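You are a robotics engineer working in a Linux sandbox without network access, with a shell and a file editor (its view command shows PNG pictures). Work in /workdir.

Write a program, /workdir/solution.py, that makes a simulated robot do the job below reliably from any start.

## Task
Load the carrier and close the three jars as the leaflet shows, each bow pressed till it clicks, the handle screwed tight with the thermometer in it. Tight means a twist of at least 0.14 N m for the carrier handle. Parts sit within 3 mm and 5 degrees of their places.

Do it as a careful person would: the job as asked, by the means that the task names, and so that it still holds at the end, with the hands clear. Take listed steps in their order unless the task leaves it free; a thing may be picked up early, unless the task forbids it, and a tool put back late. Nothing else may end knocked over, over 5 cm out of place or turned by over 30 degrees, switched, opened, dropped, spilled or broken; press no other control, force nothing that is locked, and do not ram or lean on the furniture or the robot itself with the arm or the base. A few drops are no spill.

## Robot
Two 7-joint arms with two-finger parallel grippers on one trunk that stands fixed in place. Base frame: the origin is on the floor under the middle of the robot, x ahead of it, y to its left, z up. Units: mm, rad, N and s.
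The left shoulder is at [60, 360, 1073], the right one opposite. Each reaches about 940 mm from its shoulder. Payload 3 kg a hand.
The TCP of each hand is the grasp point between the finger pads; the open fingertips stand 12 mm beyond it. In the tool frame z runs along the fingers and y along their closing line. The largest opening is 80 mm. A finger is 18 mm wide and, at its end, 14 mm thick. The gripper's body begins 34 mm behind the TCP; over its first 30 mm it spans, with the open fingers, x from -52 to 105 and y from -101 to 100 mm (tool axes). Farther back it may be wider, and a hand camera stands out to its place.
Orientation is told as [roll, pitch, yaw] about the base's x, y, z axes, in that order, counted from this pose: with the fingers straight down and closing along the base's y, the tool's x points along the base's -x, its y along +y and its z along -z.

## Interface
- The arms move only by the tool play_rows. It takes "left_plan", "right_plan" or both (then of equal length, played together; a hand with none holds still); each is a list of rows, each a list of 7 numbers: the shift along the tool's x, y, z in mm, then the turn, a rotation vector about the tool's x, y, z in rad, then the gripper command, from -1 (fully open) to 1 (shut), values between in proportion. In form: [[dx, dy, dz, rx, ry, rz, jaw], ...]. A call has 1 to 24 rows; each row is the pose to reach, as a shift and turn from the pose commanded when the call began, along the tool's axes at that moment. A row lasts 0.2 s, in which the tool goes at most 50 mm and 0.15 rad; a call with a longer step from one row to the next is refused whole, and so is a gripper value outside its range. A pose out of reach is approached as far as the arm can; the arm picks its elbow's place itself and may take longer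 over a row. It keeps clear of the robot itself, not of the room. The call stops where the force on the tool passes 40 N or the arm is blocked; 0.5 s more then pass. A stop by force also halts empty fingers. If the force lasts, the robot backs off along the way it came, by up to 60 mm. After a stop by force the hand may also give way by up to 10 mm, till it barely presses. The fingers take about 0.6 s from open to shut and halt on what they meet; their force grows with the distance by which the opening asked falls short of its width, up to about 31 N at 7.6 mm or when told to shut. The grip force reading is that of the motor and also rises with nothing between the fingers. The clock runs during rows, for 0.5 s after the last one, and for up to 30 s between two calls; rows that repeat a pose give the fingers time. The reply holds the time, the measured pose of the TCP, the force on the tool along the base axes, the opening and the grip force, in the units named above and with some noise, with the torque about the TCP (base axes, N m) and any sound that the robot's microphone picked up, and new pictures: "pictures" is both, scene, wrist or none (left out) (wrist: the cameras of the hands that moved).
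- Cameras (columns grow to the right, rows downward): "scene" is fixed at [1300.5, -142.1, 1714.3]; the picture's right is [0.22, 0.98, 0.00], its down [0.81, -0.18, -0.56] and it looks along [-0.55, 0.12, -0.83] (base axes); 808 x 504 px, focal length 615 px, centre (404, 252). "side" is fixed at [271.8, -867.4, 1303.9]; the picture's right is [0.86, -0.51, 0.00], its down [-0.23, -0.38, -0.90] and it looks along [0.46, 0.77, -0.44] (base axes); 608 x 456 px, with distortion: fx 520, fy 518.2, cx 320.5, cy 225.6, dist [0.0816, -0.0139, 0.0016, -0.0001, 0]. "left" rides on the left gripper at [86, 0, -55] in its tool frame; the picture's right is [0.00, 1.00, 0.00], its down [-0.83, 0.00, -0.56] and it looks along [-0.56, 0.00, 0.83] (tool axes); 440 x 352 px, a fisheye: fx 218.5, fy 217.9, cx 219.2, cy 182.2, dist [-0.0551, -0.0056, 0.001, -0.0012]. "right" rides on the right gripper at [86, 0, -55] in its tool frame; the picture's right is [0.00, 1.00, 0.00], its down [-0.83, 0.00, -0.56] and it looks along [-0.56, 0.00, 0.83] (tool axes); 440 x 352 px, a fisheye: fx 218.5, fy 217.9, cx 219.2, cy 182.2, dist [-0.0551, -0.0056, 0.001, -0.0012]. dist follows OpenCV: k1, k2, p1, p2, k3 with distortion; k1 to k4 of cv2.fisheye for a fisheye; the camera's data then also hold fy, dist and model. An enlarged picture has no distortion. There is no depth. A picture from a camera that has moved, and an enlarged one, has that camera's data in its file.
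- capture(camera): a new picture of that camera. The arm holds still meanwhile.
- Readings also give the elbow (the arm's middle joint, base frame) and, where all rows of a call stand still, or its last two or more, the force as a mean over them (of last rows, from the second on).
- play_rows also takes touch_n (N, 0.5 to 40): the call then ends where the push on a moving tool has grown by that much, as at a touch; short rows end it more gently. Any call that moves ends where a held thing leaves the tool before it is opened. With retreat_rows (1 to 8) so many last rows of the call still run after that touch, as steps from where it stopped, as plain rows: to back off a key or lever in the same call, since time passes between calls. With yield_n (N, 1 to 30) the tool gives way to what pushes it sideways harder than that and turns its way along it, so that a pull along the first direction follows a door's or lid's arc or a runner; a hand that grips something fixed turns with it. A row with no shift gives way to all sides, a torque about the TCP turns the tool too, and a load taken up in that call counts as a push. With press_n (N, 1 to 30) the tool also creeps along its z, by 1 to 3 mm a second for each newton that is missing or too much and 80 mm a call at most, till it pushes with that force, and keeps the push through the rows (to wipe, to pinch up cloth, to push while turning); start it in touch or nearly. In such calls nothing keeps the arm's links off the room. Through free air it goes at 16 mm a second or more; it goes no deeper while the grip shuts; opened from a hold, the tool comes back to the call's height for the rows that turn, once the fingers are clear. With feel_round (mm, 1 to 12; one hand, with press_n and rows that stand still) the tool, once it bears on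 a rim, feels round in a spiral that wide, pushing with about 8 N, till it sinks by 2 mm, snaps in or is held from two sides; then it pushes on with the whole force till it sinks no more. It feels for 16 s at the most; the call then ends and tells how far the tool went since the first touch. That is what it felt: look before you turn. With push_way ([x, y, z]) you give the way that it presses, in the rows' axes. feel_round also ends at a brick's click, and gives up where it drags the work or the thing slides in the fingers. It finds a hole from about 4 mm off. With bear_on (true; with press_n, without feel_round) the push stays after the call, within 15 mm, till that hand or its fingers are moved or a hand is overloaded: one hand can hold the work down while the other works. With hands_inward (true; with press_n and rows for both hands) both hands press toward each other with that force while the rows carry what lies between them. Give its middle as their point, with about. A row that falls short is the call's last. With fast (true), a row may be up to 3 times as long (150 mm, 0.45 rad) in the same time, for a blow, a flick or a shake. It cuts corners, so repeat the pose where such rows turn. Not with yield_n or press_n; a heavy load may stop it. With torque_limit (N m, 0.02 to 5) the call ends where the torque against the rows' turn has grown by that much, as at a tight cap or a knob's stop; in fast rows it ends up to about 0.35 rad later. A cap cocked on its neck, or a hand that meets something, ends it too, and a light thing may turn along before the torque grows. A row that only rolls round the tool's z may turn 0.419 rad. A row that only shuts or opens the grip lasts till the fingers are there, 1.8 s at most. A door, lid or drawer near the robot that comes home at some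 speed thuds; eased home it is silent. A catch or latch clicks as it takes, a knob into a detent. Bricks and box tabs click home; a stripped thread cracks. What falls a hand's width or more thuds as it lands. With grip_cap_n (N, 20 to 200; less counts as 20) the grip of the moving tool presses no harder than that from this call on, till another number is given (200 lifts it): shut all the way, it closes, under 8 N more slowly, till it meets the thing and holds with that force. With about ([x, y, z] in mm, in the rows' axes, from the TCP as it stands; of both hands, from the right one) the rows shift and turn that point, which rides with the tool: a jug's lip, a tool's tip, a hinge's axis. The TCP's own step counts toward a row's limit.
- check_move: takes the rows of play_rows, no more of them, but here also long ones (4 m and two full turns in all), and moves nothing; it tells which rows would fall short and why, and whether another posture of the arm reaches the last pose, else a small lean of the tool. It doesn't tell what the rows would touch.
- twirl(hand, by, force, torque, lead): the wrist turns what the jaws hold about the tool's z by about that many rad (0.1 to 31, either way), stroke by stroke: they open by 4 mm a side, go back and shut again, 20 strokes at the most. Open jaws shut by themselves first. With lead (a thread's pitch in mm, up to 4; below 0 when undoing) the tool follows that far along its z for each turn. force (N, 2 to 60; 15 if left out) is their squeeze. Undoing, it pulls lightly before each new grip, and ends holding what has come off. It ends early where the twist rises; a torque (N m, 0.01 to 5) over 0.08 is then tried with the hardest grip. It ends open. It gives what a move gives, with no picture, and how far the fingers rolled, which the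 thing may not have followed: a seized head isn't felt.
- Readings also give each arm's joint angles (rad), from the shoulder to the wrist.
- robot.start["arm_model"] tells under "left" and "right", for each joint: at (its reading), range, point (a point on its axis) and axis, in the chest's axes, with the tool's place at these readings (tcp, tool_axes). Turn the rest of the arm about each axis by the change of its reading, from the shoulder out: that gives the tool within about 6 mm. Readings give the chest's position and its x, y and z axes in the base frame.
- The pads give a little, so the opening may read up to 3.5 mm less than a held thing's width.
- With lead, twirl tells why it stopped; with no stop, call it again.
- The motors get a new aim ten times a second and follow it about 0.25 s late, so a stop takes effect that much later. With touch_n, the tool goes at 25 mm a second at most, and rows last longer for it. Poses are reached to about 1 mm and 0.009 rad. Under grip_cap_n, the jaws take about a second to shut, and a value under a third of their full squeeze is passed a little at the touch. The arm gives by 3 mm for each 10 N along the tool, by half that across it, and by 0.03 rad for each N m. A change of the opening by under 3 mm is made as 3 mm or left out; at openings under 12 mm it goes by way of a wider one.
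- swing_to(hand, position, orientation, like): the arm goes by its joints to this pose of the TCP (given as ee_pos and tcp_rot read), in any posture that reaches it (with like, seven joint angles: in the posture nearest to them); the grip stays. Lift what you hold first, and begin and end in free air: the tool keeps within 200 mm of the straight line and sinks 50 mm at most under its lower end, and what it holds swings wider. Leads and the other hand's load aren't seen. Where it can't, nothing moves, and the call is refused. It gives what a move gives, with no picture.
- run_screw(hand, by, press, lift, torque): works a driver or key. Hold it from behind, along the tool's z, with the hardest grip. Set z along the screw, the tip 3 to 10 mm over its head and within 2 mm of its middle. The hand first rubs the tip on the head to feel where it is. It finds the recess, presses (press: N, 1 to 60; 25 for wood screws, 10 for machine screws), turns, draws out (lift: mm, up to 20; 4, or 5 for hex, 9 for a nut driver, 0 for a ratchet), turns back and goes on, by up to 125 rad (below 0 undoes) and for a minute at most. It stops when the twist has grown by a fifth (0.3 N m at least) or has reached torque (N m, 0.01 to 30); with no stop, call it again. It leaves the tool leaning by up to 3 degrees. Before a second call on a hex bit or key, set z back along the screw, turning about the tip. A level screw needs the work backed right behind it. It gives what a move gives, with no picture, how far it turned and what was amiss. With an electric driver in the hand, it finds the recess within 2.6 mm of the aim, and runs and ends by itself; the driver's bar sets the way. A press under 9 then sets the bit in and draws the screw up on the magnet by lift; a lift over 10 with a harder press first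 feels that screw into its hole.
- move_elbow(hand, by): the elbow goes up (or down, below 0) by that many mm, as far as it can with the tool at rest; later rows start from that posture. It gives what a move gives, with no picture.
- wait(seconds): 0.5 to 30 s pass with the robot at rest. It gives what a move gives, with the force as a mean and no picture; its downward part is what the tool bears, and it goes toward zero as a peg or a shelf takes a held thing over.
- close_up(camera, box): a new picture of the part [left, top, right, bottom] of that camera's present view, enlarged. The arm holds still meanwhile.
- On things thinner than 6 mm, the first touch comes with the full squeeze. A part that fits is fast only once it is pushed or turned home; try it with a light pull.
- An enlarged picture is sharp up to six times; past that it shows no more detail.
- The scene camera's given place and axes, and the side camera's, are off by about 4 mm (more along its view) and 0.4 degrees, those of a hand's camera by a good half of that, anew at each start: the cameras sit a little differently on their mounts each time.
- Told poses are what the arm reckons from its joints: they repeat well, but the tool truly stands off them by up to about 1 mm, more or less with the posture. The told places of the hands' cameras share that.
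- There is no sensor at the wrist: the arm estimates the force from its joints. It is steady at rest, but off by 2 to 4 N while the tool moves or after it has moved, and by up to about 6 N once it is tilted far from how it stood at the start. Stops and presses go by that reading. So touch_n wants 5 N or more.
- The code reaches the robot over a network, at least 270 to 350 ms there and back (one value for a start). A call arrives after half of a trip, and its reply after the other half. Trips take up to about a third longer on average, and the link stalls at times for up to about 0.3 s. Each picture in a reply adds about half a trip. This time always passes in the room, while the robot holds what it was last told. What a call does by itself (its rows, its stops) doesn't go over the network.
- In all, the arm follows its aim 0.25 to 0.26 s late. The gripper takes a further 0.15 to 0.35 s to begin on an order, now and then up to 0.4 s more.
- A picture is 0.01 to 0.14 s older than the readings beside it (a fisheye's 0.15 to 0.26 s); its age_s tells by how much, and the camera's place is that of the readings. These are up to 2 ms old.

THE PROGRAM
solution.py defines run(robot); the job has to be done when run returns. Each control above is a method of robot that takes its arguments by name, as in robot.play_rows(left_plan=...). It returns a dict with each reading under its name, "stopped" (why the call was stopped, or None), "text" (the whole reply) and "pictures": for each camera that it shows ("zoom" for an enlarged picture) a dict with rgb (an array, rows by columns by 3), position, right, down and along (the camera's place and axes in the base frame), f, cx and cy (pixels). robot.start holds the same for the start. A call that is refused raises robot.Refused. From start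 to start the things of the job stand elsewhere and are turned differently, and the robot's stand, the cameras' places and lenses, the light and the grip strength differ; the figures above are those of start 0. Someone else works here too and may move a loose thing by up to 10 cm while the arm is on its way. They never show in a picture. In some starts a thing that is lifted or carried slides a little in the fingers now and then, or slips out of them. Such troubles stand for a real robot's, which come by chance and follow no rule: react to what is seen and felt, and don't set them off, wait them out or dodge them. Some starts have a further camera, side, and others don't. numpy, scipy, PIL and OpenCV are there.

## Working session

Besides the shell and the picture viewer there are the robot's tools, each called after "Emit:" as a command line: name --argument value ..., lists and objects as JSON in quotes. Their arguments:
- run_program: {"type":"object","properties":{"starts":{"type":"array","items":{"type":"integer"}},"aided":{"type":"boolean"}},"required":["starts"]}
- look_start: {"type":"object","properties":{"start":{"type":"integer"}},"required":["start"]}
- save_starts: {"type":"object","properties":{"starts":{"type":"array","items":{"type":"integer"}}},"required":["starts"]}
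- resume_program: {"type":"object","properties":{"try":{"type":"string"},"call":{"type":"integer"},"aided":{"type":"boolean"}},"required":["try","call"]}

Start 0 reads:
time: 0.0
left_ee_pos: [555.3, 302.8, 1079.7]
left_tcp_rot: [0.0, 0.002, -0.002]
left_wrist_force: [0.0, 0.0, 0.0]
left_torque: [0.0, 0.0, 0.0]
left_gripper_width: 80.1
left_grip_force: 0.1
left_joint angles: [0.051, -0.152, 0.063, 2.22, 0.01, 1.075, 0.105]
left_elbow: [93.9, 353.1, 1398.0]
right_ee_pos: [479.6, -198.5, 1043.9]
right_tcp_rot: [0.0, 0.0, 0.0]
right_wrist_force: [0.0, 0.0, 0.0]
right_torque: [0.0, 0.0, 0.0]
right_gripper_width: 80.1
right_grip_force: 0.1
right_joint angles: [0.201, -0.265, 0.162, 2.431, 0.051, 0.972, 0.326]
right_elbow: [53.0, -348.0, 1399.0]
chest position: [0.1, -0.1, 1072.9]
chest axes: [[1.0, 0.0, 0.0], [0.0, 1.0, 0.0], [0.0, 0.0, 1.0]]
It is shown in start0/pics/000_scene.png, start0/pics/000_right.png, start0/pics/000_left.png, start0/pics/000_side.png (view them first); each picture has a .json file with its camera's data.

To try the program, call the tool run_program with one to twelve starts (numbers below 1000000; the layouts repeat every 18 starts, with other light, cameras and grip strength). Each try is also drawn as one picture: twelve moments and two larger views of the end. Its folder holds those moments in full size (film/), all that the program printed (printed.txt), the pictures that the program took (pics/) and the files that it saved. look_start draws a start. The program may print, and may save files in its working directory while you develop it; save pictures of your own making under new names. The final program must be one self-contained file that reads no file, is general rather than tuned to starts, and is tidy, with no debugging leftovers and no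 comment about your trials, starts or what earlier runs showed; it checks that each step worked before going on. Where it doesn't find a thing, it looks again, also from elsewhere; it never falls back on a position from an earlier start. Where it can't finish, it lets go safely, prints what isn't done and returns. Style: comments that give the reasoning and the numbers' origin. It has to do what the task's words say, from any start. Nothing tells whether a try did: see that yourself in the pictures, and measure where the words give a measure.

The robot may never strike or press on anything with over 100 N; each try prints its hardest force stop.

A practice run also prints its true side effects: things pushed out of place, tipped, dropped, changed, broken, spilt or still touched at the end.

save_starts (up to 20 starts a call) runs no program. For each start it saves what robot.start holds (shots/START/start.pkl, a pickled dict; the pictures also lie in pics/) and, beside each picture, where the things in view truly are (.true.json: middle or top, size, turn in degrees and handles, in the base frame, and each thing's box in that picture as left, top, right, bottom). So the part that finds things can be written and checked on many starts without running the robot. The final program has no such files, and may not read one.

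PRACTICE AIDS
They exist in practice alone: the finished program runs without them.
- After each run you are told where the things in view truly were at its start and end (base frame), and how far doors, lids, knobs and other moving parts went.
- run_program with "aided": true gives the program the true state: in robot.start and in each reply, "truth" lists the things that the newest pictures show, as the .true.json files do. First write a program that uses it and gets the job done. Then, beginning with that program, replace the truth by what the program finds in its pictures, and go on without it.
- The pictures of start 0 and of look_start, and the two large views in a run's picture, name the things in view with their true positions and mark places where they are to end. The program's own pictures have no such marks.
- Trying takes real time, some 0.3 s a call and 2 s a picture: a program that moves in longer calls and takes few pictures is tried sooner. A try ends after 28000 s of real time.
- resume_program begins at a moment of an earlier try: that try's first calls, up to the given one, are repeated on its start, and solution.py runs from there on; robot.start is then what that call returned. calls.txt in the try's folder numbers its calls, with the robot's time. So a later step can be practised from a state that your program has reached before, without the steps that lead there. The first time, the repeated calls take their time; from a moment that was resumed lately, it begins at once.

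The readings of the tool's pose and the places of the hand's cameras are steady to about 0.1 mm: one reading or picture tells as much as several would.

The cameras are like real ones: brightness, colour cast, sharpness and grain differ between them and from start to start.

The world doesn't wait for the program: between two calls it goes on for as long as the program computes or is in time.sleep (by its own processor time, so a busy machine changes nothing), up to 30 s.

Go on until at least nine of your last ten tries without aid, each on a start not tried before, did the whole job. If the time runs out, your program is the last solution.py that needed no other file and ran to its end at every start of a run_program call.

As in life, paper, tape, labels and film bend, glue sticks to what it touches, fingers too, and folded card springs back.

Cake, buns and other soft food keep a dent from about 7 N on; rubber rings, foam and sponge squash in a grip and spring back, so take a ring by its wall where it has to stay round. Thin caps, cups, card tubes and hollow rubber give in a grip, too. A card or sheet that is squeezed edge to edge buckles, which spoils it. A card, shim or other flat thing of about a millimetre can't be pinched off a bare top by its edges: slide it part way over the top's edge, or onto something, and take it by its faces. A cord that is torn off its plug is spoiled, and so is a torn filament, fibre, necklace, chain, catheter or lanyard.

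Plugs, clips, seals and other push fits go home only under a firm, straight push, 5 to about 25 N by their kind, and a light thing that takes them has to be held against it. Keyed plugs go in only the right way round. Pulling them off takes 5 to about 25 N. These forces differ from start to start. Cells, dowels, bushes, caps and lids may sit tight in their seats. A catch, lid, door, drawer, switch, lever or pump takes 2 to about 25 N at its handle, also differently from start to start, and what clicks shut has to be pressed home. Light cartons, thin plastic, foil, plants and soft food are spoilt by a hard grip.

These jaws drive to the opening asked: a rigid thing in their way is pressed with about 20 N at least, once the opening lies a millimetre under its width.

```bash
cd /workdir; ls -laR . | head -60; cat start0/pics/*.json; nproc; free -g; python3 -c "import cv2,scipy,numpy;print(cv2.__version__,scipy.__version__,numpy.__version__)"
```

```text
.:
total 16
drwxr-xr-x  4 agent agent 4096 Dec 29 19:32 .
drwxr-xr-x 22 root  root  4096 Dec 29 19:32 ..
drwxr-xr-x  2 agent agent 4096 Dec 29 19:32 pics
drwxr-xr-x  3 agent agent 4096 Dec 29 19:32 start0

./pics:
total 8
drwxr-xr-x 2 agent agent 4096 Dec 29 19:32 .
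drwxr-xr-x 4 agent agent 4096 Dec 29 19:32 ..

./start0:
total 12
drwxr-xr-x 3 agent agent 4096 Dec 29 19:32 .
drwxr-xr-x 4 agent agent 4096 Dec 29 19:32 ..
drwxr-xr-x 2 agent agent 4096 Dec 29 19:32 pics

./start0/pics:
total 1364
drwxr-xr-x 2 agent agent   4096 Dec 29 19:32 .
drwxr-xr-x 3 agent agent   4096 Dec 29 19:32 ..
-rw-r--r-- 1 agent agent    271 Jan  1  1970 000_left.json
-rw-r--r-- 1 agent agent 231298 Jan  1  1970 000_left.png
-rw-r--r-- 1 agent agent    271 Jan  1  1970 000_right.json
-rw-r--r-- 1 agent agent 200265 Jan  1  1970 000_right.png
-rw-r--r-- 1 agent agent    197 Jan  1  1970 000_scene.json
-rw-r--r-- 1 agent agent 560578 Jan  1  1970 000_scene.png
-rw-r--r-- 1 agent agent    276 Jan  1  1970 000_side.json
-rw-r--r-- 1 agent agent 376822 Jan  1  1970 000_side.png
{"position": [470.9, 303.3, 1135.1], "right": [0.0016, 1.0, -0.0002], "down": [0.8273, -0.0011, 0.5617], "along": [0.5617, -0.001, -0.8273], "f": 218.5, "cx": 219.2, "cy": 182.2, "fy": 217.9, "dist": [-0.0551, -0.0056, 0.001, -0.0012], "model": "fisheye", "age_s": 0.205}{"position": [394.2, -198.0, 1099.0], "right": [-0.0003, 1.0, 0.0003], "down": [0.8261, 0.0002, 0.5636], "along": [0.5636, 0.0003, -0.8261], "f": 218.5, "cx": 219.2, "cy": 182.2, "fy": 217.9, "dist": [-0.0551, -0.0056, 0.001, -0.0012], "model": "fisheye", "age_s": 0.211}{"position": [1300.5, -142.1, 1714.3], "right": [0.2196, 0.9756, 0.0], "down": [0.8066, -0.1816, -0.5626], "along": [-0.5488, 0.1236, -0.8268], "f": 615.2, "cx": 404.0, "cy": 252.0, "age_s": 0.127}{"position": [271.8, -867.4, 1303.9], "right": [0.8588, -0.5123, 0.0], "down": [-0.2278, -0.3818, -0.8957], "along": [0.4589, 0.7692, -0.4446], "f": 520.0, "cx": 320.5, "cy": 225.6, "fy": 518.2, "dist": [0.0816, -0.0139, 0.0016, -0.0001, 0], "model": "radial", "age_s":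 0.082}2
               total        used        free      shared  buff/cache   available
Mem:               3           0           3           0           0           3
Swap:              0           0           0
4.12.0 1.16.1 2.3.5
```

View /workdir/start0/pics/000_scene.png

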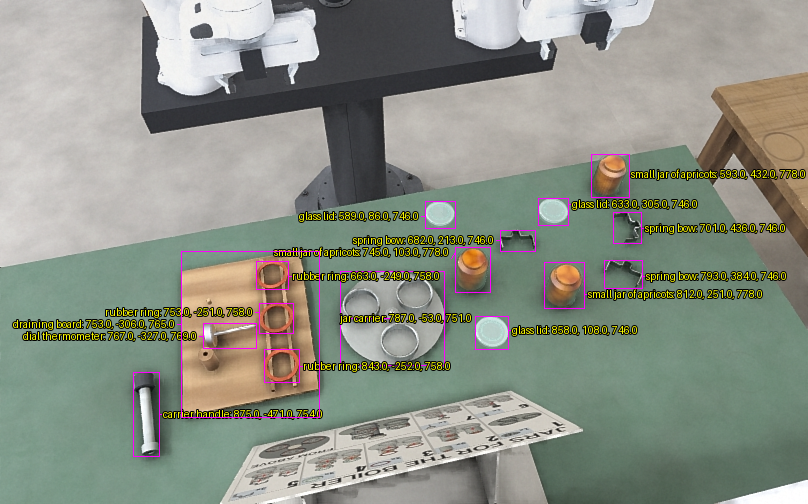

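View /workdir/start0/pics/000_right.png

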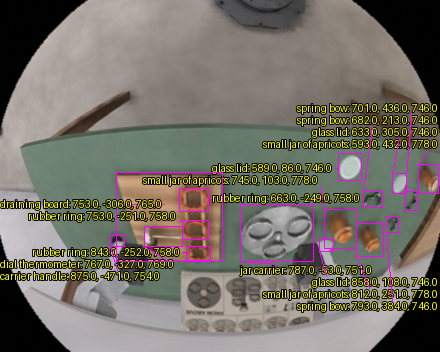

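View /workdir/start0/pics/000_left.png

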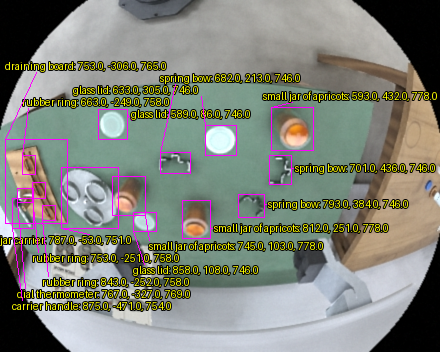

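View /workdir/start0/pics/000_side.png

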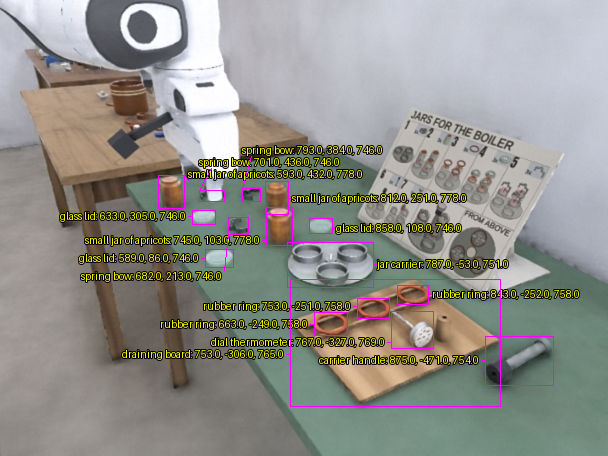

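Emit:
save_starts --starts '[0,1,2,3,4,5,6,7,8,9,10,11,12,13,14,15,16,17]'

```text
shots/0: start.pkl, pics/000_scene.true.json, pics/000_right.true.json, pics/000_left.true.json, pics/000_side.true.json
shots/1: start.pkl, pics/000_scene.true.json, pics/000_right.true.json, pics/000_left.true.json, pics/000_side.true.json
shots/2: start.pkl, pics/000_scene.true.json, pics/000_right.true.json, pics/000_left.true.json, pics/000_side.true.json
shots/3: start.pkl, pics/000_scene.true.json, pics/000_right.true.json, pics/000_left.true.json, pics/000_side.true.json
shots/4: start.pkl, pics/000_scene.true.json, pics/000_right.true.json, pics/000_left.true.json, pics/000_side.true.json
shots/5: start.pkl, pics/000_scene.true.json, pics/000_right.true.json, pics/000_left.true.json, pics/000_side.true.json
shots/6: start.pkl, pics/000_scene.true.json, pics/000_right.true.json, pics/000_left.true.json, pics/000_side.true.json
shots/7: start.pkl, pics/000_scene.true.json, pics/000_right.true.json, pics/000_left.true.json, pics/000_side.true.json
shots/8: start.pkl, pics/000_scene.true.json, pics/000_right.true.json, pics/000_left.true.json, pics/000_side.true.json
shots/9: start.pkl, pics/000_scene.true.json, pics/000_right.true.json, pics/000_left.true.json, pics/000_side.true.json
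shots/10: start.pkl, pics/000_scene.true.json, pics/000_right.true.json, pics/000_left.true.json, pics/000_side.true.json
shots/11: start.pkl, pics/000_scene.true.json, pics/000_right.true.json, pics/000_left.true.json, pics/000_side.true.json
shots/12: start.pkl, pics/000_scene.true.json, pics/000_right.true.json, pics/000_left.true.json, pics/000_side.true.json
shots/13: start.pkl, pics/000_scene.true.json, pics/000_right.true.json, pics/000_left.true.json, pics/000_side.true.json
shots/14: start.pkl, pics/000_scene.true.json, pics/000_right.true.json, pics/000_left.true.json, pics/000_side.true.json
shots/15: start.pkl, pics/000_scene.true.json, pics/000_right.true.json, pics/000_left.true.json, pics/000_side.true.json
shots/16: start.pkl, pics/000_scene.true.json, pics/000_right.true.json, pics/000_left.true.json, pics/000_side.true.json
shots/17: start.pkl, pics/000_scene.true.json, pics/000_right.true.json, pics/000_left.true.json, pics/000_side.true.json
```

```bash
cd /workdir; ls -R shots | head -40; cat shots/0/pics/*scene*.true.json; python3 -c "
import pickle
d=pickle.load(open('shots/0/start.pkl','rb'))
for k,v in d.items():
    if k=='pictures':
        for c,p in v.items(): print(c,{a:(b if a!='rgb' else b.shape) for a,b in p.items()})
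    else: print(k,':',v)
"
```

```text
shots:
0
1
10
11
12
13
14
15
16
17
2
3
4
5
6
7
8
9

shots/0:
pics
start.pkl

shots/0/pics:
000_left.json
000_left.png
000_left.true.json
000_right.json
000_right.png
000_right.true.json
000_scene.json
000_scene.png
000_scene.true.json
000_side.json
000_side.png
000_side.true.json

shots/1:
pics
{"time_s": 0.0, "things": [{"name": "jar carrier", "centre": [787.0, -53.0, 751.0], "size": [184.0, 184.0, 23.0], "yaw": -88.0, "tilt": 0, "foot_top_z": [740.0, 763.0], "box": [340, 271, 444, 365]}, {"name": "small jar of apricots", "centre": [745.0, 103.0, 778.0], "size": [58.0, 58.0, 76.0], "yaw": 71.0, "tilt": 0, "foot_top_z": [740.0, 816.0], "box": [455, 247, 490, 292]}, {"name": "rubber ring", "centre": [663.0, -249.0, 758.0], "size": [58.0, 58.0, 3.0], "yaw": -91.0, "tilt": 0, "foot_top_z": [757.0, 760.0], "box": [256, 261, 288, 289]}, {"name": "glass lid", "centre": [589.0, 86.0, 746.0], "size": [57.0, 57.0, 13.0], "yaw": 49.0, "tilt": 0, "foot_top_z": [740.0, 753.0], "box": [425, 201, 455, 228]}, {"name": "small jar of apricots", "centre": [593.0, 432.0, 778.0], "size": [58.0, 58.0, 76.0], "yaw": 124.0, "tilt": 0, "foot_top_z": [740.0, 816.0], "box": [591, 154, 629, 197]}, {"name": "rubber ring", "centre": [753.0, -251.0, 758.0], "size": [58.0, 58.0, 3.0], "yaw": -91.0, "tilt": 0, "foot_top_z": [757.0, 760.0], "box": [259, 303, 293, 333]}, {"name": "glass lid", "centre": [858.0, 108.0, 746.0], "size": [57.0, 57.0, 13.0], "yaw": 125.0, "tilt": 0, "foot_top_z": [740.0, 753.0], "box": [475, 316, 508, 349]}, {"name": "small jar of apricots", "centre": [812.0, 251.0, 778.0], "size": [58.0, 58.0, 76.0], "yaw": 21.0, "tilt": 0, "foot_top_z": [740.0, 816.0], "box": [544, 262, 584, 308]}, {"name": "rubber ring", "centre": [843.0, -252.0, 758.0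], "size": [58.0, 58.0, 3.0], "yaw": -91.0, "tilt": 0, "foot_top_z": [757.0, 760.0], "box": [264, 349, 299, 382]}, {"name": "glass lid", "centre": [633.0, 305.0, 746.0], "size": [57.0, 57.0, 13.0], "yaw": -27.0, "tilt": 0, "foot_top_z": [740.0, 753.0], "box": [538, 198, 568, 225]}, {"name": "dial thermometer", "centre": [767.0, -327.0, 769.0], "size": [42.0, 42.0, 83.0], "yaw": 1.0, "tilt": 90, "foot_top_z": [748.0, 790.0], "box": [203, 323, 256, 348]}, {"name": "spring bow", "centre": [682.0, 213.0, 746.0], "size": [64.0, 12.0, 39.0], "yaw": -99.0, "tilt": 90, "foot_top_z": [740.0, 752.0], "box": [500, 230, 535, 251]}, {"name": "spring bow", "centre": [701.0, 436.0, 746.0], "size": [64.0, 12.0, 39.0], "yaw": 176.0, "tilt": 90, "foot_top_z": [740.0, 752.0], "box": [613, 212, 641, 243]}, {"name": "spring bow", "centre": [793.0, 384.0, 746.0], "size": [64.0, 12.0, 39.0], "yaw": -134.0, "tilt": 90, "foot_top_z": [740.0, 752.0], "box": [604, 260, 642, 288]}, {"name": "carrier handle", "centre": [875.0, -471.0, 754.0], "size": [32.0, 30.0, 130.0], "yaw": -85.0, "tilt": 88, "foot_top_z": [736.0, 771.0], "box": [133, 372, 159, 456]}, {"name": "draining board", "centre": [753.0, -306.0, 765.0], "size": [220.0, 280.0, 50.0], "yaw": -91.0, "tilt": 0, "foot_top_z": [740.0, 790.0], "box": [181, 251, 319, 417]}]}stopped : None
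text : time: 0.0
left_ee_pos: [555.3, 302.8, 1079.7]
left_tcp_rot: [0.0, 0.002, -0.002]
left_wrist_force: [0.0, 0.0, 0.0]
left_torque: [0.0, 0.0, 0.0]
left_gripper_width: 80.1
left_grip_force: 0.1
left_joint angles: [0.051, -0.152, 0.063, 2.22, 0.01, 1.075, 0.105]
left_elbow: [93.9, 353.1, 1398.0]
right_ee_pos: [479.6, -198.5, 1043.9]
right_tcp_rot: [0.0, 0.0, 0.0]
right_wrist_force: [0.0, 0.0, 0.0]
right_torque: [0.0, 0.0, 0.0]
right_gripper_width: 80.1
right_grip_force: 0.1
right_joint angles: [0.201, -0.265, 0.162, 2.431, 0.051, 0.972, 0.326]
right_elbow: [53.0, -348.0, 1399.0]
chest position: [0.1, -0.1, 1072.9]
chest axes: [[1.0, 0.0, 0.0], [0.0, 1.0, 0.0], [0.0, 0.0, 1.0]]
time : 0.0
left_ee_pos : [555.3, 302.8, 1079.7]
left_tcp_rot : [0.0, 0.002, -0.002]
left_wrist_force : [0.0, 0.0, 0.0]
left_torque : [0.0, 0.0, 0.0]
left_gripper_width : 80.1
left_grip_force : 0.1
left_joint angles : [0.051, -0.152, 0.063, 2.22, 0.01, 1.075, 0.105]
left_elbow : [93.9, 353.1, 1398.0]
right_ee_pos : [479.6, -198.5, 1043.9]
right_tcp_rot : [0.0, 0.0, 0.0]
right_wrist_force : [0.0, 0.0, 0.0]
right_torque : [0.0, 0.0, 0.0]
right_gripper_width : 80.1
right_grip_force : 0.1
right_joint angles : [0.201, -0.265, 0.162, 2.431, 0.051, 0.972, 0.326]
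right_elbow : [53.0, -348.0, 1399.0]
chest position : [0.1, -0.1, 1072.9]
chest axes : [[1.0, 0.0, 0.0], [0.0, 1.0, 0.0], [0.0, 0.0, 1.0]]
scene {'position': array([1300.5, -142.1, 1714.3]), 'right': array([0.2196, 0.9756, 0.    ]), 'down': array([ 0.8066, -0.1816, -0.5626]), 'along': array([-0.5488,  0.1236, -0.8268]), 'f': 615.2, 'cx': 404.0, 'cy': 252.0, 'age_s': 0.127, 'rgb': (504, 808, 3)}
right {'position': array([ 394.2, -198. , 1099. ]), 'right': array([-3.e-04,  1.e+00,  3.e-04]), 'down': array([8.261e-01, 2.000e-04, 5.636e-01]), 'along': array([ 5.636e-01,  3.000e-04, -8.261e-01]), 'f': 218.5, 'cx': 219.2, 'cy': 182.2, 'fy': 217.9, 'dist': array([-0.0551, -0.0056,  0.001 , -0.0012]), 'model': 'fisheye', 'age_s': 0.211, 'rgb': (352, 440, 3)}
left {'position': array([ 470.9,  303.3, 1135.1]), 'right': array([ 1.6e-03,  1.0e+00, -2.0e-04]), 'down': array([ 0.8273, -0.0011,  0.5617]), 'along': array([ 0.5617, -0.001 , -0.8273]), 'f': 218.5, 'cx': 219.2, 'cy': 182.2, 'fy': 217.9, 'dist': array([-0.0551, -0.0056,  0.001 , -0.0012]), 'model': 'fisheye', 'age_s': 0.205, 'rgb': (352, 440, 3)}
side {'position': array([ 271.8, -867.4, 1303.9]), 'right': array([ 0.8588, -0.5123,  0.    ]), 'down': array([-0.2278, -0.3818, -0.8957]), 'along': array([ 0.4589,  0.7692, -0.4446]), 'f': 520.0, 'cx': 320.5, 'cy': 225.6, 'fy': 518.2, 'dist': array([ 0.0816, -0.0139,  0.0016, -0.0001,  0.    ]), 'model': 'radial', 'age_s': 0.082, 'rgb': (456, 608, 3)}
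arm_model : {'left': {'at': [0.04992, -0.15097, 0.06231, 2.21988, 0.01117, 1.07442, 0.10472], 'range': [[-2.86234, 2.86234], [-1.72788, 1.72788], [-2.86234, 2.86234], [0.10472, 3.03687], [-2.86234, 2.86234], [-0.57596, 3.12414], [-3.64774, 2.07694]], 'point': [[60.0, 360.0, 0.0], [60.0, 360.0, 0.0], [12.5, 362.4, 312.4], [93.6, 353.2, 324.8], [468.1, 312.3, 213.7], [468.1, 312.3, 213.7], [555.4, 303.0, 106.6]], 'axis': [[0.0, 0.0, -1.0], [0.0499, 0.9988, 0.0], [0.1502, -0.0075, -0.9886], [0.1112, 0.9938, 0.0094], [-0.8734, 0.0933, 0.4779], [0.1059, 0.9944, -0.0005], [0.0019, 0.0003, 1.0]], 'slides': [False, False, False, False, False, False, False], 'tcp': [555.2, 302.9, 6.6], 'tool_axes': [[-1.0, 0.0014, 0.0019], [0.0014, 1.0, -0.0003], [-0.0019, -0.0003, -1.0]]}, 'right': {'at': [0.20036, -0.26477, 0.16179, 2.43159, 0.05114, 0.9718, 0.32725], 'range': [[-2.86234, 2.86234], [-1.72788, 1.72788], [-2.86234, 2.86234], [0.10472, 3.03687], [-2.86234, 2.86234], [-0.57596, 3.12414], [-3.64774, 2.07694]], 'point': [[60.0, -360.0, 0.0], [60.0, -360.0, 0.0], [-21.1, -376.5, 305.0], [53.3, -347.8, 326.3], [396.2, -226.7, 177.9], [396.2, -226.7, 177.9], [479.6, -198.4, 70.9]], 'axis': [[0.0, 0.0, 1.0], [-0.1989, 0.98, 0.0], [-0.2565, -0.0521, 0.9651], [-0.3488, 0.9363, -0.0422], [0.7821, 0.2659, -0.5636], [-0.3219, 0.9468, 0.0001], [0.0002, 0.0002, -1.0]], 'slides': [False, False, False, False, False, False, False], 'tcp': [479.6, -198.4, -29.1], 'tool_axes': [[-1.0, -0.0005, -0.0002], [-0.0005, 1.0, 0.0002], [0.0002, 0.0002, -1.0]]}}
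```

```bash
cd /workdir; python3 -c "
from PIL import Image
import os
for j in range(3):
    W=Image.new('RGB',(808*2,504*3))
    for i in range(6):
        im=Image.open(f'shots/{j*6+i}/pics/000_scene.png'); W.paste(im,((i%2)*808,(i//2)*504))
    W.save(f'/tmp/m{j}.png')
"
python3 -c "
import json,pickle
for s in range(18):
    d=pickle.load(open(f'shots/{s}/start.pkl','rb'))
    print('---',s,d['left_ee_pos'],d['right_ee_pos'],d['chest position'],d['chest axes'][0],d['pictures']['scene']['position'],d['pictures']['scene']['f'],d['pictures']['left']['f'],d['pictures']['scene']['rgb'].shape,d['pictures']['left']['rgb'].shape,list(d['pictures']))
    t=json.load(open(f'shots/{s}/pics/000_scene.true.json'))['things']
    by={}
    for x in t: by.setdefault(x['name'],[]).append(x)
    for n,l in by.items():
        print('  ',n,l[0]['size'],[([int(v) for v in x['centre']],int(x['yaw'])) for x in l])
"
```

```text
--- 0 [555.3, 302.8, 1079.7] [479.6, -198.5, 1043.9] [0.1, -0.1, 1072.9] [1.0, 0.0, 0.0] [1300.5 -142.1 1714.3] 615.2 218.5 (504, 808, 3) (352, 440, 3) ['scene', 'right', 'left', 'side']
   jar carrier [184.0, 184.0, 23.0] [([787, -53, 751], -88)]
   small jar of apricots [58.0, 58.0, 76.0] [([745, 103, 778], 71), ([593, 432, 778], 124), ([812, 251, 778], 21)]
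   rubber ring [58.0, 58.0, 3.0] [([663, -249, 758], -91), ([753, -251, 758], -91), ([843, -252, 758], -91)]
   glass lid [57.0, 57.0, 13.0] [([589, 86, 746], 49), ([858, 108, 746], 125), ([633, 305, 746], -27)]
   dial thermometer [42.0, 42.0, 83.0] [([767, -327, 769], 1)]
   spring bow [64.0, 12.0, 39.0] [([682, 213, 746], -99), ([701, 436, 746], 176), ([793, 384, 746], -134)]
   carrier handle [32.0, 30.0, 130.0] [([875, -471, 754], -85)]
   draining board [220.0, 280.0, 50.0] [([753, -306, 765], -91)]
--- 1 [485.1, 231.9, 1058.4] [636.2, -166.0, 1084.2] [0.1, -0.1, 1073.2] [1.0, -0.0002, 0.0] [1253.6  -24.6 1629.7] 607.0 218.5 (504, 808, 3) (352, 440, 3) ['scene', 'right', 'left', 'side']
   jar carrier [184.0, 184.0, 23.0] [([777, 34, 751], -167)]
   small jar of apricots [58.0, 58.0, 76.0] [([582, 498, 778], 27), ([833, 196, 778], -102), ([918, 380, 778], -106)]
   rubber ring [58.0, 58.0, 3.0] [([630, -204, 758], -75), ([717, -181, 758], -75), ([805, -159, 758], -75)]
   glass lid [57.0, 57.0, 13.0] [([679, 335, 746], -172), ([792, 299, 746], 133), ([610, 44, 746], 13)]
   dial thermometer [42.0, 42.0, 83.0] [([889, -254, 769], -15)]
   spring bow [64.0, 12.0, 39.0] [([571, 308, 746], -100), ([697, 214, 746], 89), ([794, 479, 746], -137)]
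   carrier handle [32.0, 30.0, 130.0] [([657, -333, 762], -75)]
   draining board [220.0, 280.0, 50.0] [([731, -235, 765], -75)]
--- 2 [559.2, 175.9, 1056.9] [478.6, -254.1, 1008.1] [-0.1, -0.0, 1073.1] [1.0, -0.0002, 0.0] [  355.4 -1184.5  1577.8] 692.4 218.5 (504, 808, 3) (352, 440, 3) ['scene', 'right', 'left', 'side']
   jar carrier [184.0, 184.0, 23.0] [([739, -105, 751], -89)]
   small jar of apricots [58.0, 58.0, 76.0] [([589, -139, 778], -124), ([587, 57, 778], -74), ([779, 61, 778], 68)]
   rubber ring [58.0, 58.0, 3.0] [([625, -274, 758], -89), ([715, -273, 758], -89), ([805, -271, 758], -89)]
   glass lid [57.0, 57.0, 13.0] [([658, 326, 746], -69), ([827, 194, 746], 118), ([700, 167, 746], -92)]
   dial thermometer [42.0, 42.0, 83.0] [([821, -522, 761], -76)]
   spring bow [64.0, 12.0, 39.0] [([588, -42, 746], -90), ([639, 245, 746], -5), ([784, 333, 746], 82)]
   carrier handle [32.0, 30.0, 130.0] [([872, -422, 758], -145)]
   draining board [220.0, 280.0, 50.0] [([716, -328, 765], -89)]
--- 3 [470.7, 280.4, 1063.2] [605.4, -191.8, 1047.8] [-0.1, 0.1, 1073.0] [1.0, -0.0002, 0.0] [1197.9 -416.  1615.6] 479.3 218.5 (504, 808, 3) (352, 440, 3) ['scene', 'right', 'left', 'side']
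   jar carrier [184.0, 184.0, 23.0] [([746, 38, 751], 90)]
   small jar of apricots [58.0, 58.0, 76.0] [([581, 15, 778], -28), ([950, 321, 778], -126), ([833, 250, 778], -88)]
   rubber ring [58.0, 58.0, 3.0] [([630, -200, 758], -92), ([720, -203, 758], -92), ([810, -206, 758], -92)]
   glass lid [57.0, 57.0, 13.0] [([578, 105, 746], -174), ([743, 311, 746], -83), ([798, 411, 746], -133)]
   dial thermometer [42.0, 42.0, 83.0] [([651, -419, 752], 161)]
   spring bow [64.0, 12.0, 39.0] [([724, 201, 746], -165), ([637, 420, 746], 177), ([620, 203, 746], 38)]
   carrier handle [32.0, 30.0, 130.0] [([839, -387, 758], -152)]
   draining board [220.0, 280.0, 50.0] [([718, -258, 765], -92)]
--- 4 [549.3, 243.3, 976.9] [631.3, -183.6, 995.6] [-0.1, -0.0, 1073.0] [1.0, -0.0002, 0.0] [ 411.4  872.6 1892.5] 651.0 218.5 (504, 808, 3) (352, 440, 3) ['scene', 'right', 'left', 'side']
   jar carrier [184.0, 184.0, 23.0] [([776, 34, 751], -97)]
   small jar of apricots [58.0, 58.0, 76.0] [([685, 425, 778], 15), ([794, 200, 778], 142), ([678, 219, 778], 25)]
   rubber ring [58.0, 58.0, 3.0] [([637, -186, 758], -98), ([726, -199, 758], -98), ([815, -212, 758], -98)]
   glass lid [57.0, 57.0, 13.0] [([587, 31, 746], -33), ([631, 335, 746], 0), ([765, 294, 746], -102)]
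   dial thermometer [42.0, 42.0, 83.0] [([758, -286, 769], 111)]
   spring bow [64.0, 12.0, 39.0] [([770, 510, 746], -93), ([563, 426, 746], -100), ([807, 384, 746], -129)]
   carrier handle [32.0, 30.0, 130.0] [([725, -363, 757], 23)]
   draining board [220.0, 280.0, 50.0] [([718, -253, 765], -98)]
--- 5 [563.4, 332.5, 983.6] [642.0, -172.6, 1049.3] [-0.2, 0.0, 1073.1] [1.0, 0.0, 0.0] [ 491.4  971.1 1863.1] 593.3 218.5 (504, 808, 3) (352, 440, 3) ['scene', 'right', 'left', 'side']
   jar carrier [184.0, 184.0, 23.0] [([763, 49, 751], -13)]
   small jar of apricots [58.0, 58.0, 76.0] [([691, 237, 778], -102), ([576, 164, 778], 169), ([789, 263, 778], -7)]
   rubber ring [58.0, 58.0, 3.0] [([665, -150, 758], -88), ([755, -147, 758], -88), ([845, -143, 758], -88)]
   glass lid [57.0, 57.0, 13.0] [([683, 340, 746], -102), ([606, 491, 746], 135), ([884, 293, 746], 49)]
   dial thermometer [42.0, 42.0, 83.0] [([771, -407, 761], -163)]
   spring bow [64.0, 12.0, 39.0] [([592, 386, 746], -9), ([739, 471, 746], 90), ([822, 401, 746], -91)]
   carrier handle [32.0, 30.0, 130.0] [([600, -372, 754], 50)]
   draining board [220.0, 280.0, 50.0] [([757, -201, 765], -88)]
--- 6 [604.4, 142.7, 1078.2] [553.7, -345.8, 1023.0] [-0.0, 0.1, 1073.1] [1.0, -0.0002, 0.0] [ 864.   593.2 1504.7] 466.5 218.5 (504, 808, 3) (352, 440, 3) ['scene', 'right', 'left', 'side']
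   jar carrier [184.0, 184.0, 23.0] [([752, -140, 751], 92)]
   small jar of apricots [58.0, 58.0, 76.0] [([789, 210, 778], 164), ([657, 287, 778], 98), ([853, 47, 778], -170)]
   rubber ring [58.0, 58.0, 3.0] [([677, -336, 758], -92), ([767, -339, 758], -92), ([857, -342, 758], -92)]
   glass lid [57.0, 57.0, 13.0] [([584, -128, 746], -160), ([918, 236, 746], 166), ([568, 88, 746], -80)]
   dial thermometer [42.0, 42.0, 83.0] [([708, -471, 769], -142)]
   spring bow [64.0, 12.0, 39.0] [([796, 302, 746], 116), ([641, 34, 746], -98), ([633, 179, 746], 137)]
   carrier handle [32.0, 30.0, 130.0] [([618, -444, 757], -48)]
   draining board [220.0, 280.0, 50.0] [([765, -394, 765], -92)]
--- 7 [472.8, 293.7, 1061.1] [591.9, -122.3, 995.0] [-0.1, 0.1, 1073.1] [1.0, 0.0, 0.0] [ 592.2  700.5 1618.1] 501.2 218.5 (504, 808, 3) (352, 440, 3) ['scene', 'right', 'left', 'side']
   jar carrier [184.0, 184.0, 23.0] [([781, 24, 751], -87)]
   small jar of apricots [58.0, 58.0, 76.0] [([605, 203, 778], 12), ([624, 6, 778], -62), ([820, 458, 778], 97)]
   rubber ring [58.0, 58.0, 3.0] [([679, -162, 758], -96), ([769, -171, 758], -96), ([858, -180, 758], -96)]
   glass lid [57.0, 57.0, 13.0] [([594, 445, 746], 87), ([623, 307, 746], -72), ([715, 407, 746], -14)]
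   dial thermometer [42.0, 42.0, 83.0] [([568, -184, 761], -59)]
   spring bow [64.0, 12.0, 39.0] [([784, 197, 746], 102), ([788, 310, 746], -10), ([877, 231, 746], -62)]
   carrier handle [32.0, 30.0, 130.0] [([782, -358, 758], -145)]
   draining board [220.0, 280.0, 50.0] [([763, -226, 765], -96)]
--- 8 [498.3, 316.4, 1062.3] [498.1, -152.7, 1002.1] [0.1, -0.1, 1073.1] [1.0, 0.0, 0.0] [  469.7 -1043.3  1641.5] 692.4 218.5 (504, 808, 3) (352, 440, 3) ['scene', 'right', 'left', 'side']
   jar carrier [184.0, 184.0, 23.0] [([750, 57, 751], -87)]
   small jar of apricots [58.0, 58.0, 76.0] [([590, 166, 778], -54), ([694, 233, 778], 177), ([851, 250, 778], 80)]
   rubber ring [58.0, 58.0, 3.0] [([656, -147, 758], -91), ([746, -149, 758], -91), ([836, -150, 758], -91)]
   glass lid [57.0, 57.0, 13.0] [([598, 302, 746], -3), ([837, 469, 746], -106), ([923, 353, 746], -66)]
   dial thermometer [42.0, 42.0, 83.0] [([766, -411, 761], 74)]
   spring bow [64.0, 12.0, 39.0] [([613, 403, 746], 77), ([827, 386, 746], -13), ([701, 518, 746], -179)]
   carrier handle [32.0, 30.0, 130.0] [([869, -81, 757], -160)]
   draining board [220.0, 280.0, 50.0] [([745, -204, 765], -91)]
--- 9 [553.8, 156.3, 975.6] [447.6, -303.8, 1079.6] [0.1, -0.2, 1073.0] [1.0, -0.0002, 0.0] [ 609.7  623.4 1562.8] 458.6 218.5 (504, 808, 3) (352, 440, 3) ['scene', 'right', 'left', 'side']
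   jar carrier [184.0, 184.0, 23.0] [([787, -167, 751], 73)]
   small jar of apricots [58.0, 58.0, 76.0] [([641, 307, 778], 169), ([900, 159, 778], 24), ([783, 18, 778], 82)]
   rubber ring [58.0, 58.0, 3.0] [([676, -364, 758], -92), ([766, -366, 758], -92), ([856, -369, 758], -92)]
   glass lid [57.0, 57.0, 13.0] [([614, -156, 746], 31), ([684, 37, 746], 8), ([723, 175, 746], -123)]
   dial thermometer [42.0, 42.0, 83.0] [([828, -590, 752], 91)]
   spring bow [64.0, 12.0, 39.0] [([597, -2, 746], -77), ([753, 324, 746], 165), ([594, 108, 746], 159)]
   carrier handle [32.0, 30.0, 130.0] [([640, -509, 758], 73)]
--- 10 [477.9, 190.8, 1065.1] [557.7, -186.6, 981.7] [0.0, -0.1, 1073.1] [1.0, 0.0, 0.0] [ 126.8 1496.8 1815. ] 692.4 218.5 (504, 808, 3) (352, 440, 3) ['scene', 'right', 'left', 'side']
   jar carrier [184.0, 184.0, 23.0] [([772, 41, 751], 167)]
   small jar of apricots [58.0, 58.0, 76.0] [([581, -37, 778], -19), ([672, 202, 778], 88), ([797, 217, 778], 49)]
   rubber ring [58.0, 58.0, 3.0] [([680, -157, 758], -103), ([768, -177, 758], -103), ([855, -196, 758], -103)]
   glass lid [57.0, 57.0, 13.0] [([576, 227, 746], 72), ([711, 315, 746], -131), ([853, 323, 746], 149)]
   dial thermometer [42.0, 42.0, 83.0] [([851, -346, 761], 55)]
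   spring bow [64.0, 12.0, 39.0] [([587, 465, 746], 179), ([713, 511, 746], -149), ([590, 321, 746], -25)]
   carrier handle [32.0, 30.0, 130.0] [([562, -222, 754], -168)]
   draining board [220.0, 280.0, 50.0] [([756, -230, 765], -103)]
--- 11 [606.0, 334.3, 1020.1] [578.2, -222.3, 1007.5] [0.0, 0.0, 1073.0] [1.0, -0.0002, 0.0] [1163.5 -390.4 1600.2] 487.4 218.5 (504, 808, 3) (352, 440, 3) ['scene', 'right', 'left', 'side']
   jar carrier [184.0, 184.0, 23.0] [([750, 0, 751], -90)]
   small jar of apricots [58.0, 58.0, 76.0] [([585, -72, 778], -162), ([663, 283, 778], 47), ([779, 178, 778], 18)]
   rubber ring [58.0, 58.0, 3.0] [([634, -213, 758], -89), ([724, -211, 758], -89), ([814, -209, 758], -89)]
   glass lid [57.0, 57.0, 13.0] [([597, 50, 746], -109), ([763, 308, 746], 101), ([910, 341, 746], 148)]
   dial thermometer [42.0, 42.0, 83.0] [([842, -134, 761], -144)]
   spring bow [64.0, 12.0, 39.0] [([604, 424, 746], 154), ([602, 138, 746], -40), ([707, 405, 746], -157)]
   carrier handle [32.0, 30.0, 130.0] [([794, -347, 762], 111)]
   draining board [220.0, 280.0, 50.0] [([725, -266, 765], -89)]
--- 12 [581.8, 217.3, 1027.3] [551.0, -271.4, 1070.2] [-0.2, -0.1, 1073.2] [1.0, 0.0, 0.0] [ 976.6  527.5 1716.4] 422.5 218.5 (504, 808, 3) (352, 440, 3) ['scene', 'right', 'left', 'side']
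   jar carrier [184.0, 184.0, 23.0] [([774, -49, 751], -149)]
   small jar of apricots [58.0, 58.0, 76.0] [([591, 63, 778], 67), ([751, 147, 778], -90), ([912, 195, 778], 149)]
   rubber ring [58.0, 58.0, 3.0] [([664, -303, 758], -83), ([753, -292, 758], -83), ([842, -281, 758], -83)]
   glass lid [57.0, 57.0, 13.0] [([594, -163, 746], 6), ([937, 347, 746], -180), ([618, 151, 746], -91)]
   dial thermometer [42.0, 42.0, 83.0] [([571, -383, 761], -16)]
   spring bow [64.0, 12.0, 39.0] [([642, 411, 746], 90), ([871, 436, 746], -62), ([618, 300, 746], 111)]
   carrier handle [32.0, 30.0, 130.0] [([840, -357, 762], 59)]
   draining board [220.0, 280.0, 50.0] [([760, -346, 765], -83)]
--- 13 [435.6, 275.4, 988.6] [650.1, -180.7, 1059.1] [-0.0, -0.2, 1073.1] [1.0, 0.0, 0.0] [ 347.3  524.4 1716.9] 488.9 218.5 (504, 808, 3) (352, 440, 3) ['scene', 'right', 'left', 'side']
   jar carrier [184.0, 184.0, 23.0] [([759, 43, 751], -87)]
   small jar of apricots [58.0, 58.0, 76.0] [([629, 405, 778], 17), ([759, 221, 778], -70), ([849, 221, 778], 166)]
   rubber ring [58.0, 58.0, 3.0] [([641, -144, 758], -91), ([731, -146, 758], -91), ([821, -147, 758], -91)]
   glass lid [57.0, 57.0, 13.0] [([603, 156, 746], 74), ([919, 373, 746], 129), ([826, 406, 746], 115)]
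   dial thermometer [42.0, 42.0, 83.0] [([724, -387, 761], 59)]
   spring bow [64.0, 12.0, 39.0] [([584, 524, 746], 170), ([584, 254, 746], 167), ([730, 482, 746], -129)]
   carrier handle [32.0, 30.0, 130.0] [([575, -165, 758], 29)]
   draining board [220.0, 280.0, 50.0] [([730, -201, 765], -91)]
--- 14 [625.2, 212.8, 1029.6] [543.3, -330.9, 1058.5] [-0.0, 0.1, 1073.3] [1.0, 0.0, 0.0] [ 528.4 -663.2 1699.5] 483.6 218.5 (504, 808, 3) (352, 440, 3) ['scene', 'right', 'left', 'side']
   jar carrier [184.0, 184.0, 23.0] [([628, -94, 751], 7)]
   small jar of apricots [58.0, 58.0, 76.0] [([585, 262, 778], -133), ([860, 271, 778], -24), ([676, 203, 778], 90)]
   rubber ring [58.0, 58.0, 3.0] [([646, -320, 758], -100), ([735, -335, 758], -100), ([823, -350, 758], -100)]
   glass lid [57.0, 57.0, 13.0] [([653, 62, 746], -6), ([842, -103, 746], 64), ([838, 154, 746], -83)]
   dial thermometer [42.0, 42.0, 83.0] [([604, -461, 760], -141)]
   spring bow [64.0, 12.0, 39.0] [([583, 389, 746], -171), ([699, 278, 746], 9), ([759, 146, 746], 61)]
   carrier handle [32.0, 30.0, 130.0] [([660, -515, 757], 30)]
   draining board [220.0, 280.0, 50.0] [([726, -389, 765], -100)]
--- 15 [554.4, 257.7, 1069.6] [513.0, -273.3, 1037.2] [0.1, 0.0, 1073.0] [1.0, -0.0002, 0.0] [ 843.5 -785.5 1589.7] 475.0 218.5 (504, 808, 3) (352, 440, 3) ['scene', 'right', 'left', 'side']
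   jar carrier [184.0, 184.0, 23.0] [([795, -73, 751], 177)]
   small jar of apricots [58.0, 58.0, 76.0] [([605, -20, 778], 41), ([605, -161, 778], 113), ([632, 117, 778], -165)]
   rubber ring [58.0, 58.0, 3.0] [([603, -280, 758], -92), ([693, -283, 758], -92), ([783, -286, 758], -92)]
   glass lid [57.0, 57.0, 13.0] [([676, 306, 746], -118), ([776, 331, 746], -125), ([595, 425, 746], -119)]
   dial thermometer [42.0, 42.0, 83.0] [([597, -414, 769], 23)]
   spring bow [64.0, 12.0, 39.0] [([789, 218, 746], 122), ([736, 79, 746], -80), ([860, 98, 746], -25)]
   carrier handle [32.0, 30.0, 130.0] [([731, -431, 758], -173)]
   draining board [220.0, 280.0, 50.0] [([691, -338, 765], -92)]
--- 16 [511.5, 179.2, 990.0] [486.9, -246.1, 1007.6] [0.1, -0.0, 1073.0] [1.0, -0.0002, 0.0] [ 452.  -835.5 1955.1] 676.1 218.5 (504, 808, 3) (352, 440, 3) ['scene', 'right', 'left', 'side']
   jar carrier [184.0, 184.0, 23.0] [([800, -69, 751], 11)]
   small jar of apricots [58.0, 58.0, 76.0] [([639, 22, 778], 9), ([621, -79, 778], 40), ([609, 205, 778], 152)]
   rubber ring [58.0, 58.0, 3.0] [([640, -255, 758], -90), ([730, -255, 758], -90), ([820, -255, 758], -90)]
   glass lid [57.0, 57.0, 13.0] [([872, 405, 746], 145), ([744, 270, 746], 67), ([784, 158, 746], -143)]
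   dial thermometer [42.0, 42.0, 83.0] [([797, -503, 761], -124)]
   spring bow [64.0, 12.0, 39.0] [([584, 363, 746], 149), ([791, 403, 746], 83), ([878, 233, 746], -51)]
   carrier handle [32.0, 30.0, 130.0] [([810, -382, 762], -64)]
   draining board [220.0, 280.0, 50.0] [([730, -310, 765], -90)]
--- 17 [500.7, 238.4, 992.2] [594.2, -305.4, 996.9] [-0.1, -0.0, 1072.8] [1.0, -0.0002, 0.0] [ 528.4  598.3 1755.6] 467.7 218.5 (504, 808, 3) (352, 440, 3) ['scene', 'right', 'left', 'side']
   jar carrier [184.0, 184.0, 23.0] [([789, -76, 751], -89)]
   small jar of apricots [58.0, 58.0, 76.0] [([726, 317, 778], -79), ([677, 134, 778], 101), ([864, 147, 778], -167)]
   rubber ring [58.0, 58.0, 3.0] [([642, -243, 758], -92), ([732, -246, 758], -92), ([822, -250, 758], -92)]
   glass lid [57.0, 57.0, 13.0] [([626, -119, 746], -103), ([718, 231, 746], -82), ([845, 248, 746], 59)]
   dial thermometer [42.0, 42.0, 83.0] [([930, -410, 761], 160)]
   spring bow [64.0, 12.0, 39.0] [([805, 451, 746], 100), ([640, 36, 746], 169), ([571, 283, 746], 172)]
   carrier handle [32.0, 30.0, 130.0] [([654, -312, 762], -120)]
   draining board [220.0, 280.0, 50.0] [([730, -301, 765], -92)]
```

View /tmp/m0.png

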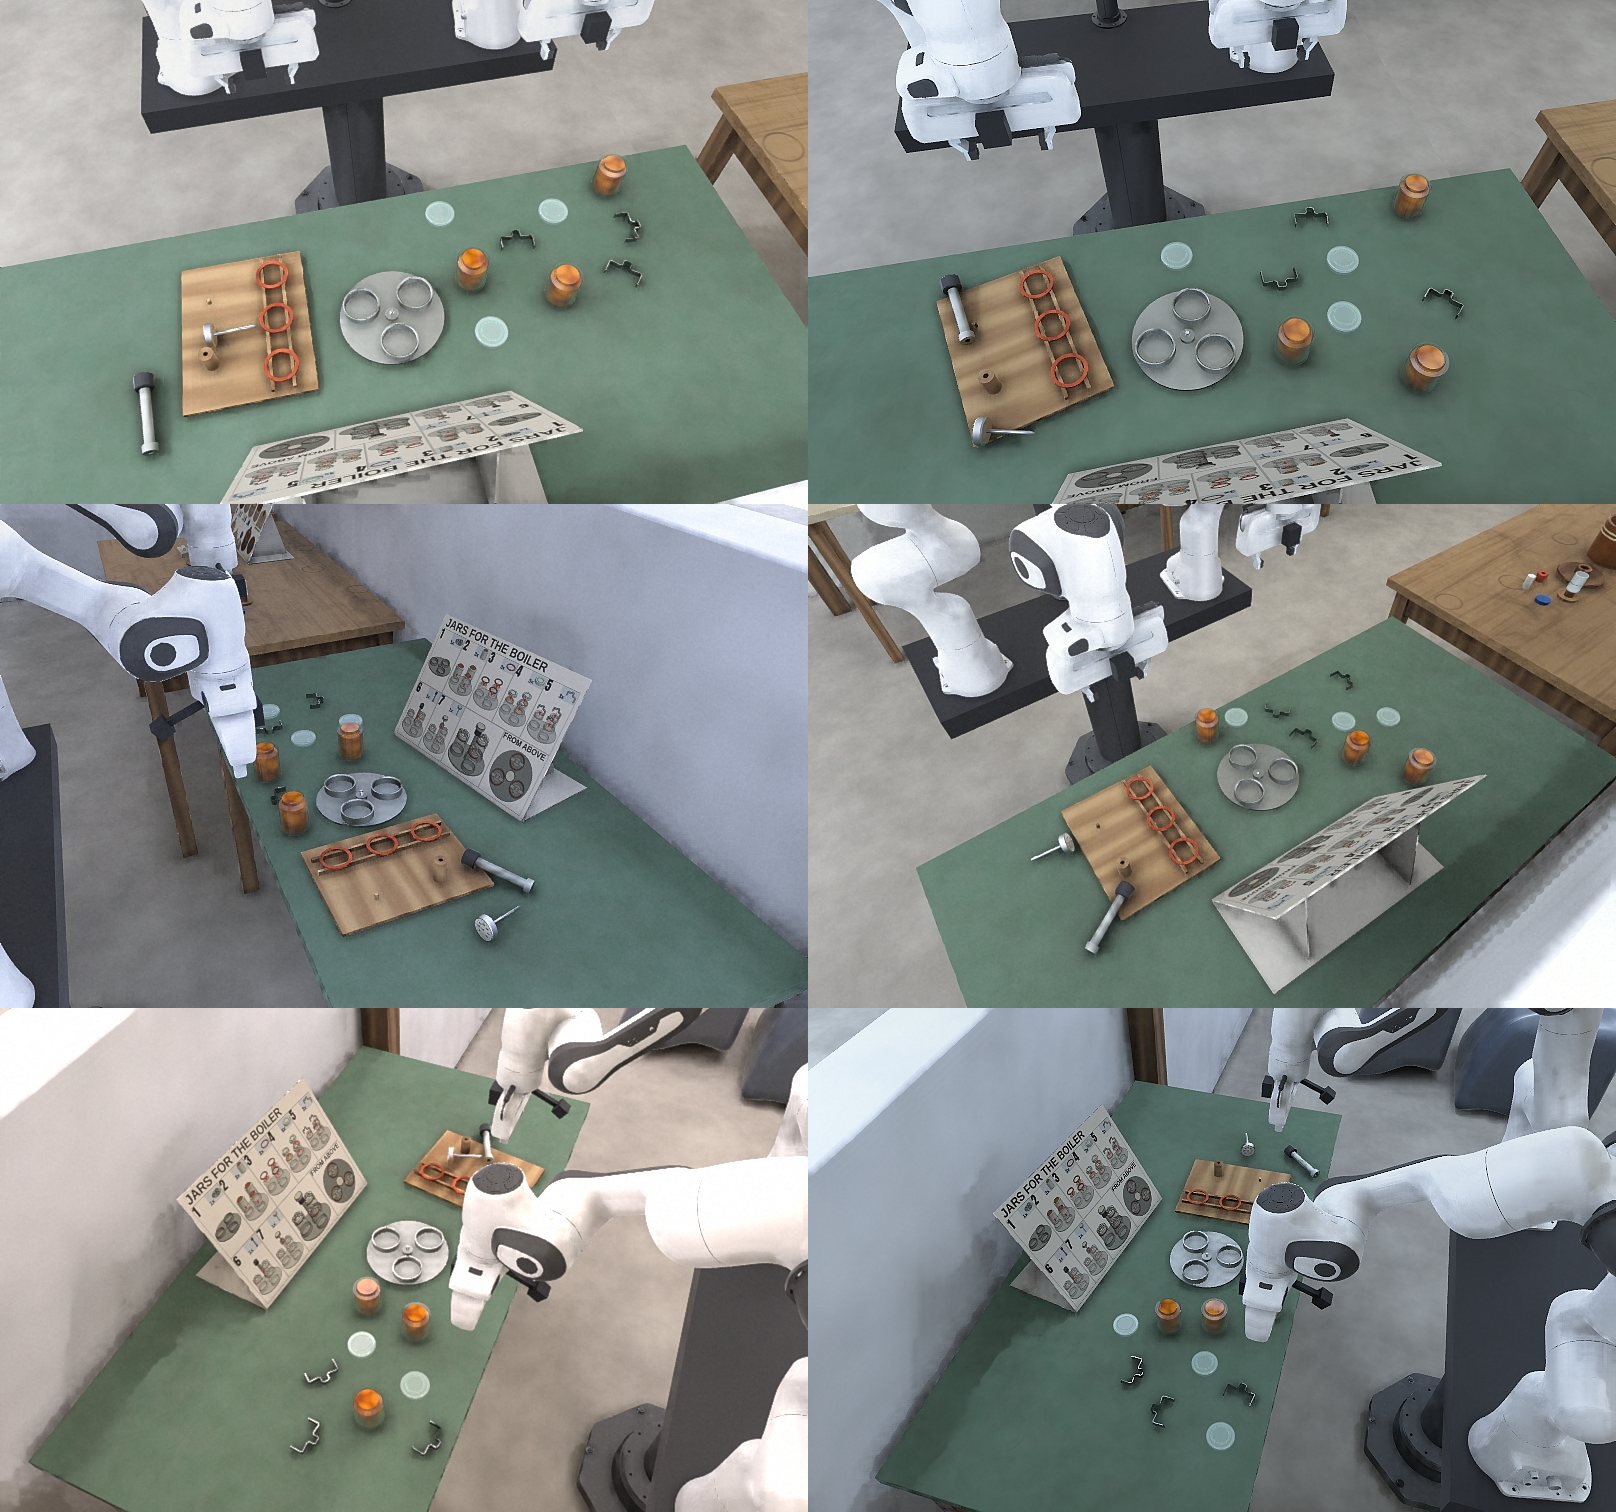

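```bash
cd /workdir; cat > solution.py <<'EOF'
import numpy as np, cv2
def sv(r,n):
    for c,p in r['pictures'].items():
        cv2.imwrite(f'{n}_{c}.png',p['rgb'][:,:,::-1]); print(n,c,{k:(v if k!='rgb' else v.shape) for k,v in p.items()})
def run(robot):
    print([m for m in dir(robot) if not m.startswith('_')])
    r=robot.close_up(camera='scene',box=[385,100,600,320]); sv(r,'a'); print(r['text'])
    r=robot.close_up(camera='scene',box=[410,110,520,210]); sv(r,'b')
    r=robot.close_up(camera='scene',box=[480,130,590,250]); sv(r,'c')
    r=robot.close_up(camera='scene',box=[390,180,500,280]); sv(r,'d')
    r=robot.close_up(camera='scene',box=[450,210,560,320]); sv(r,'e')
    r=robot.close_up(camera='scene',box=[300,240,420,340]); sv(r,'f')
    r=robot.close_up(camera='scene',box=[430,330,550,450]); sv(r,'g')
    r=robot.close_up(camera='side',box=[330,60,600,330]); sv(r,'h')
EOF
```

```text
(no output)
```

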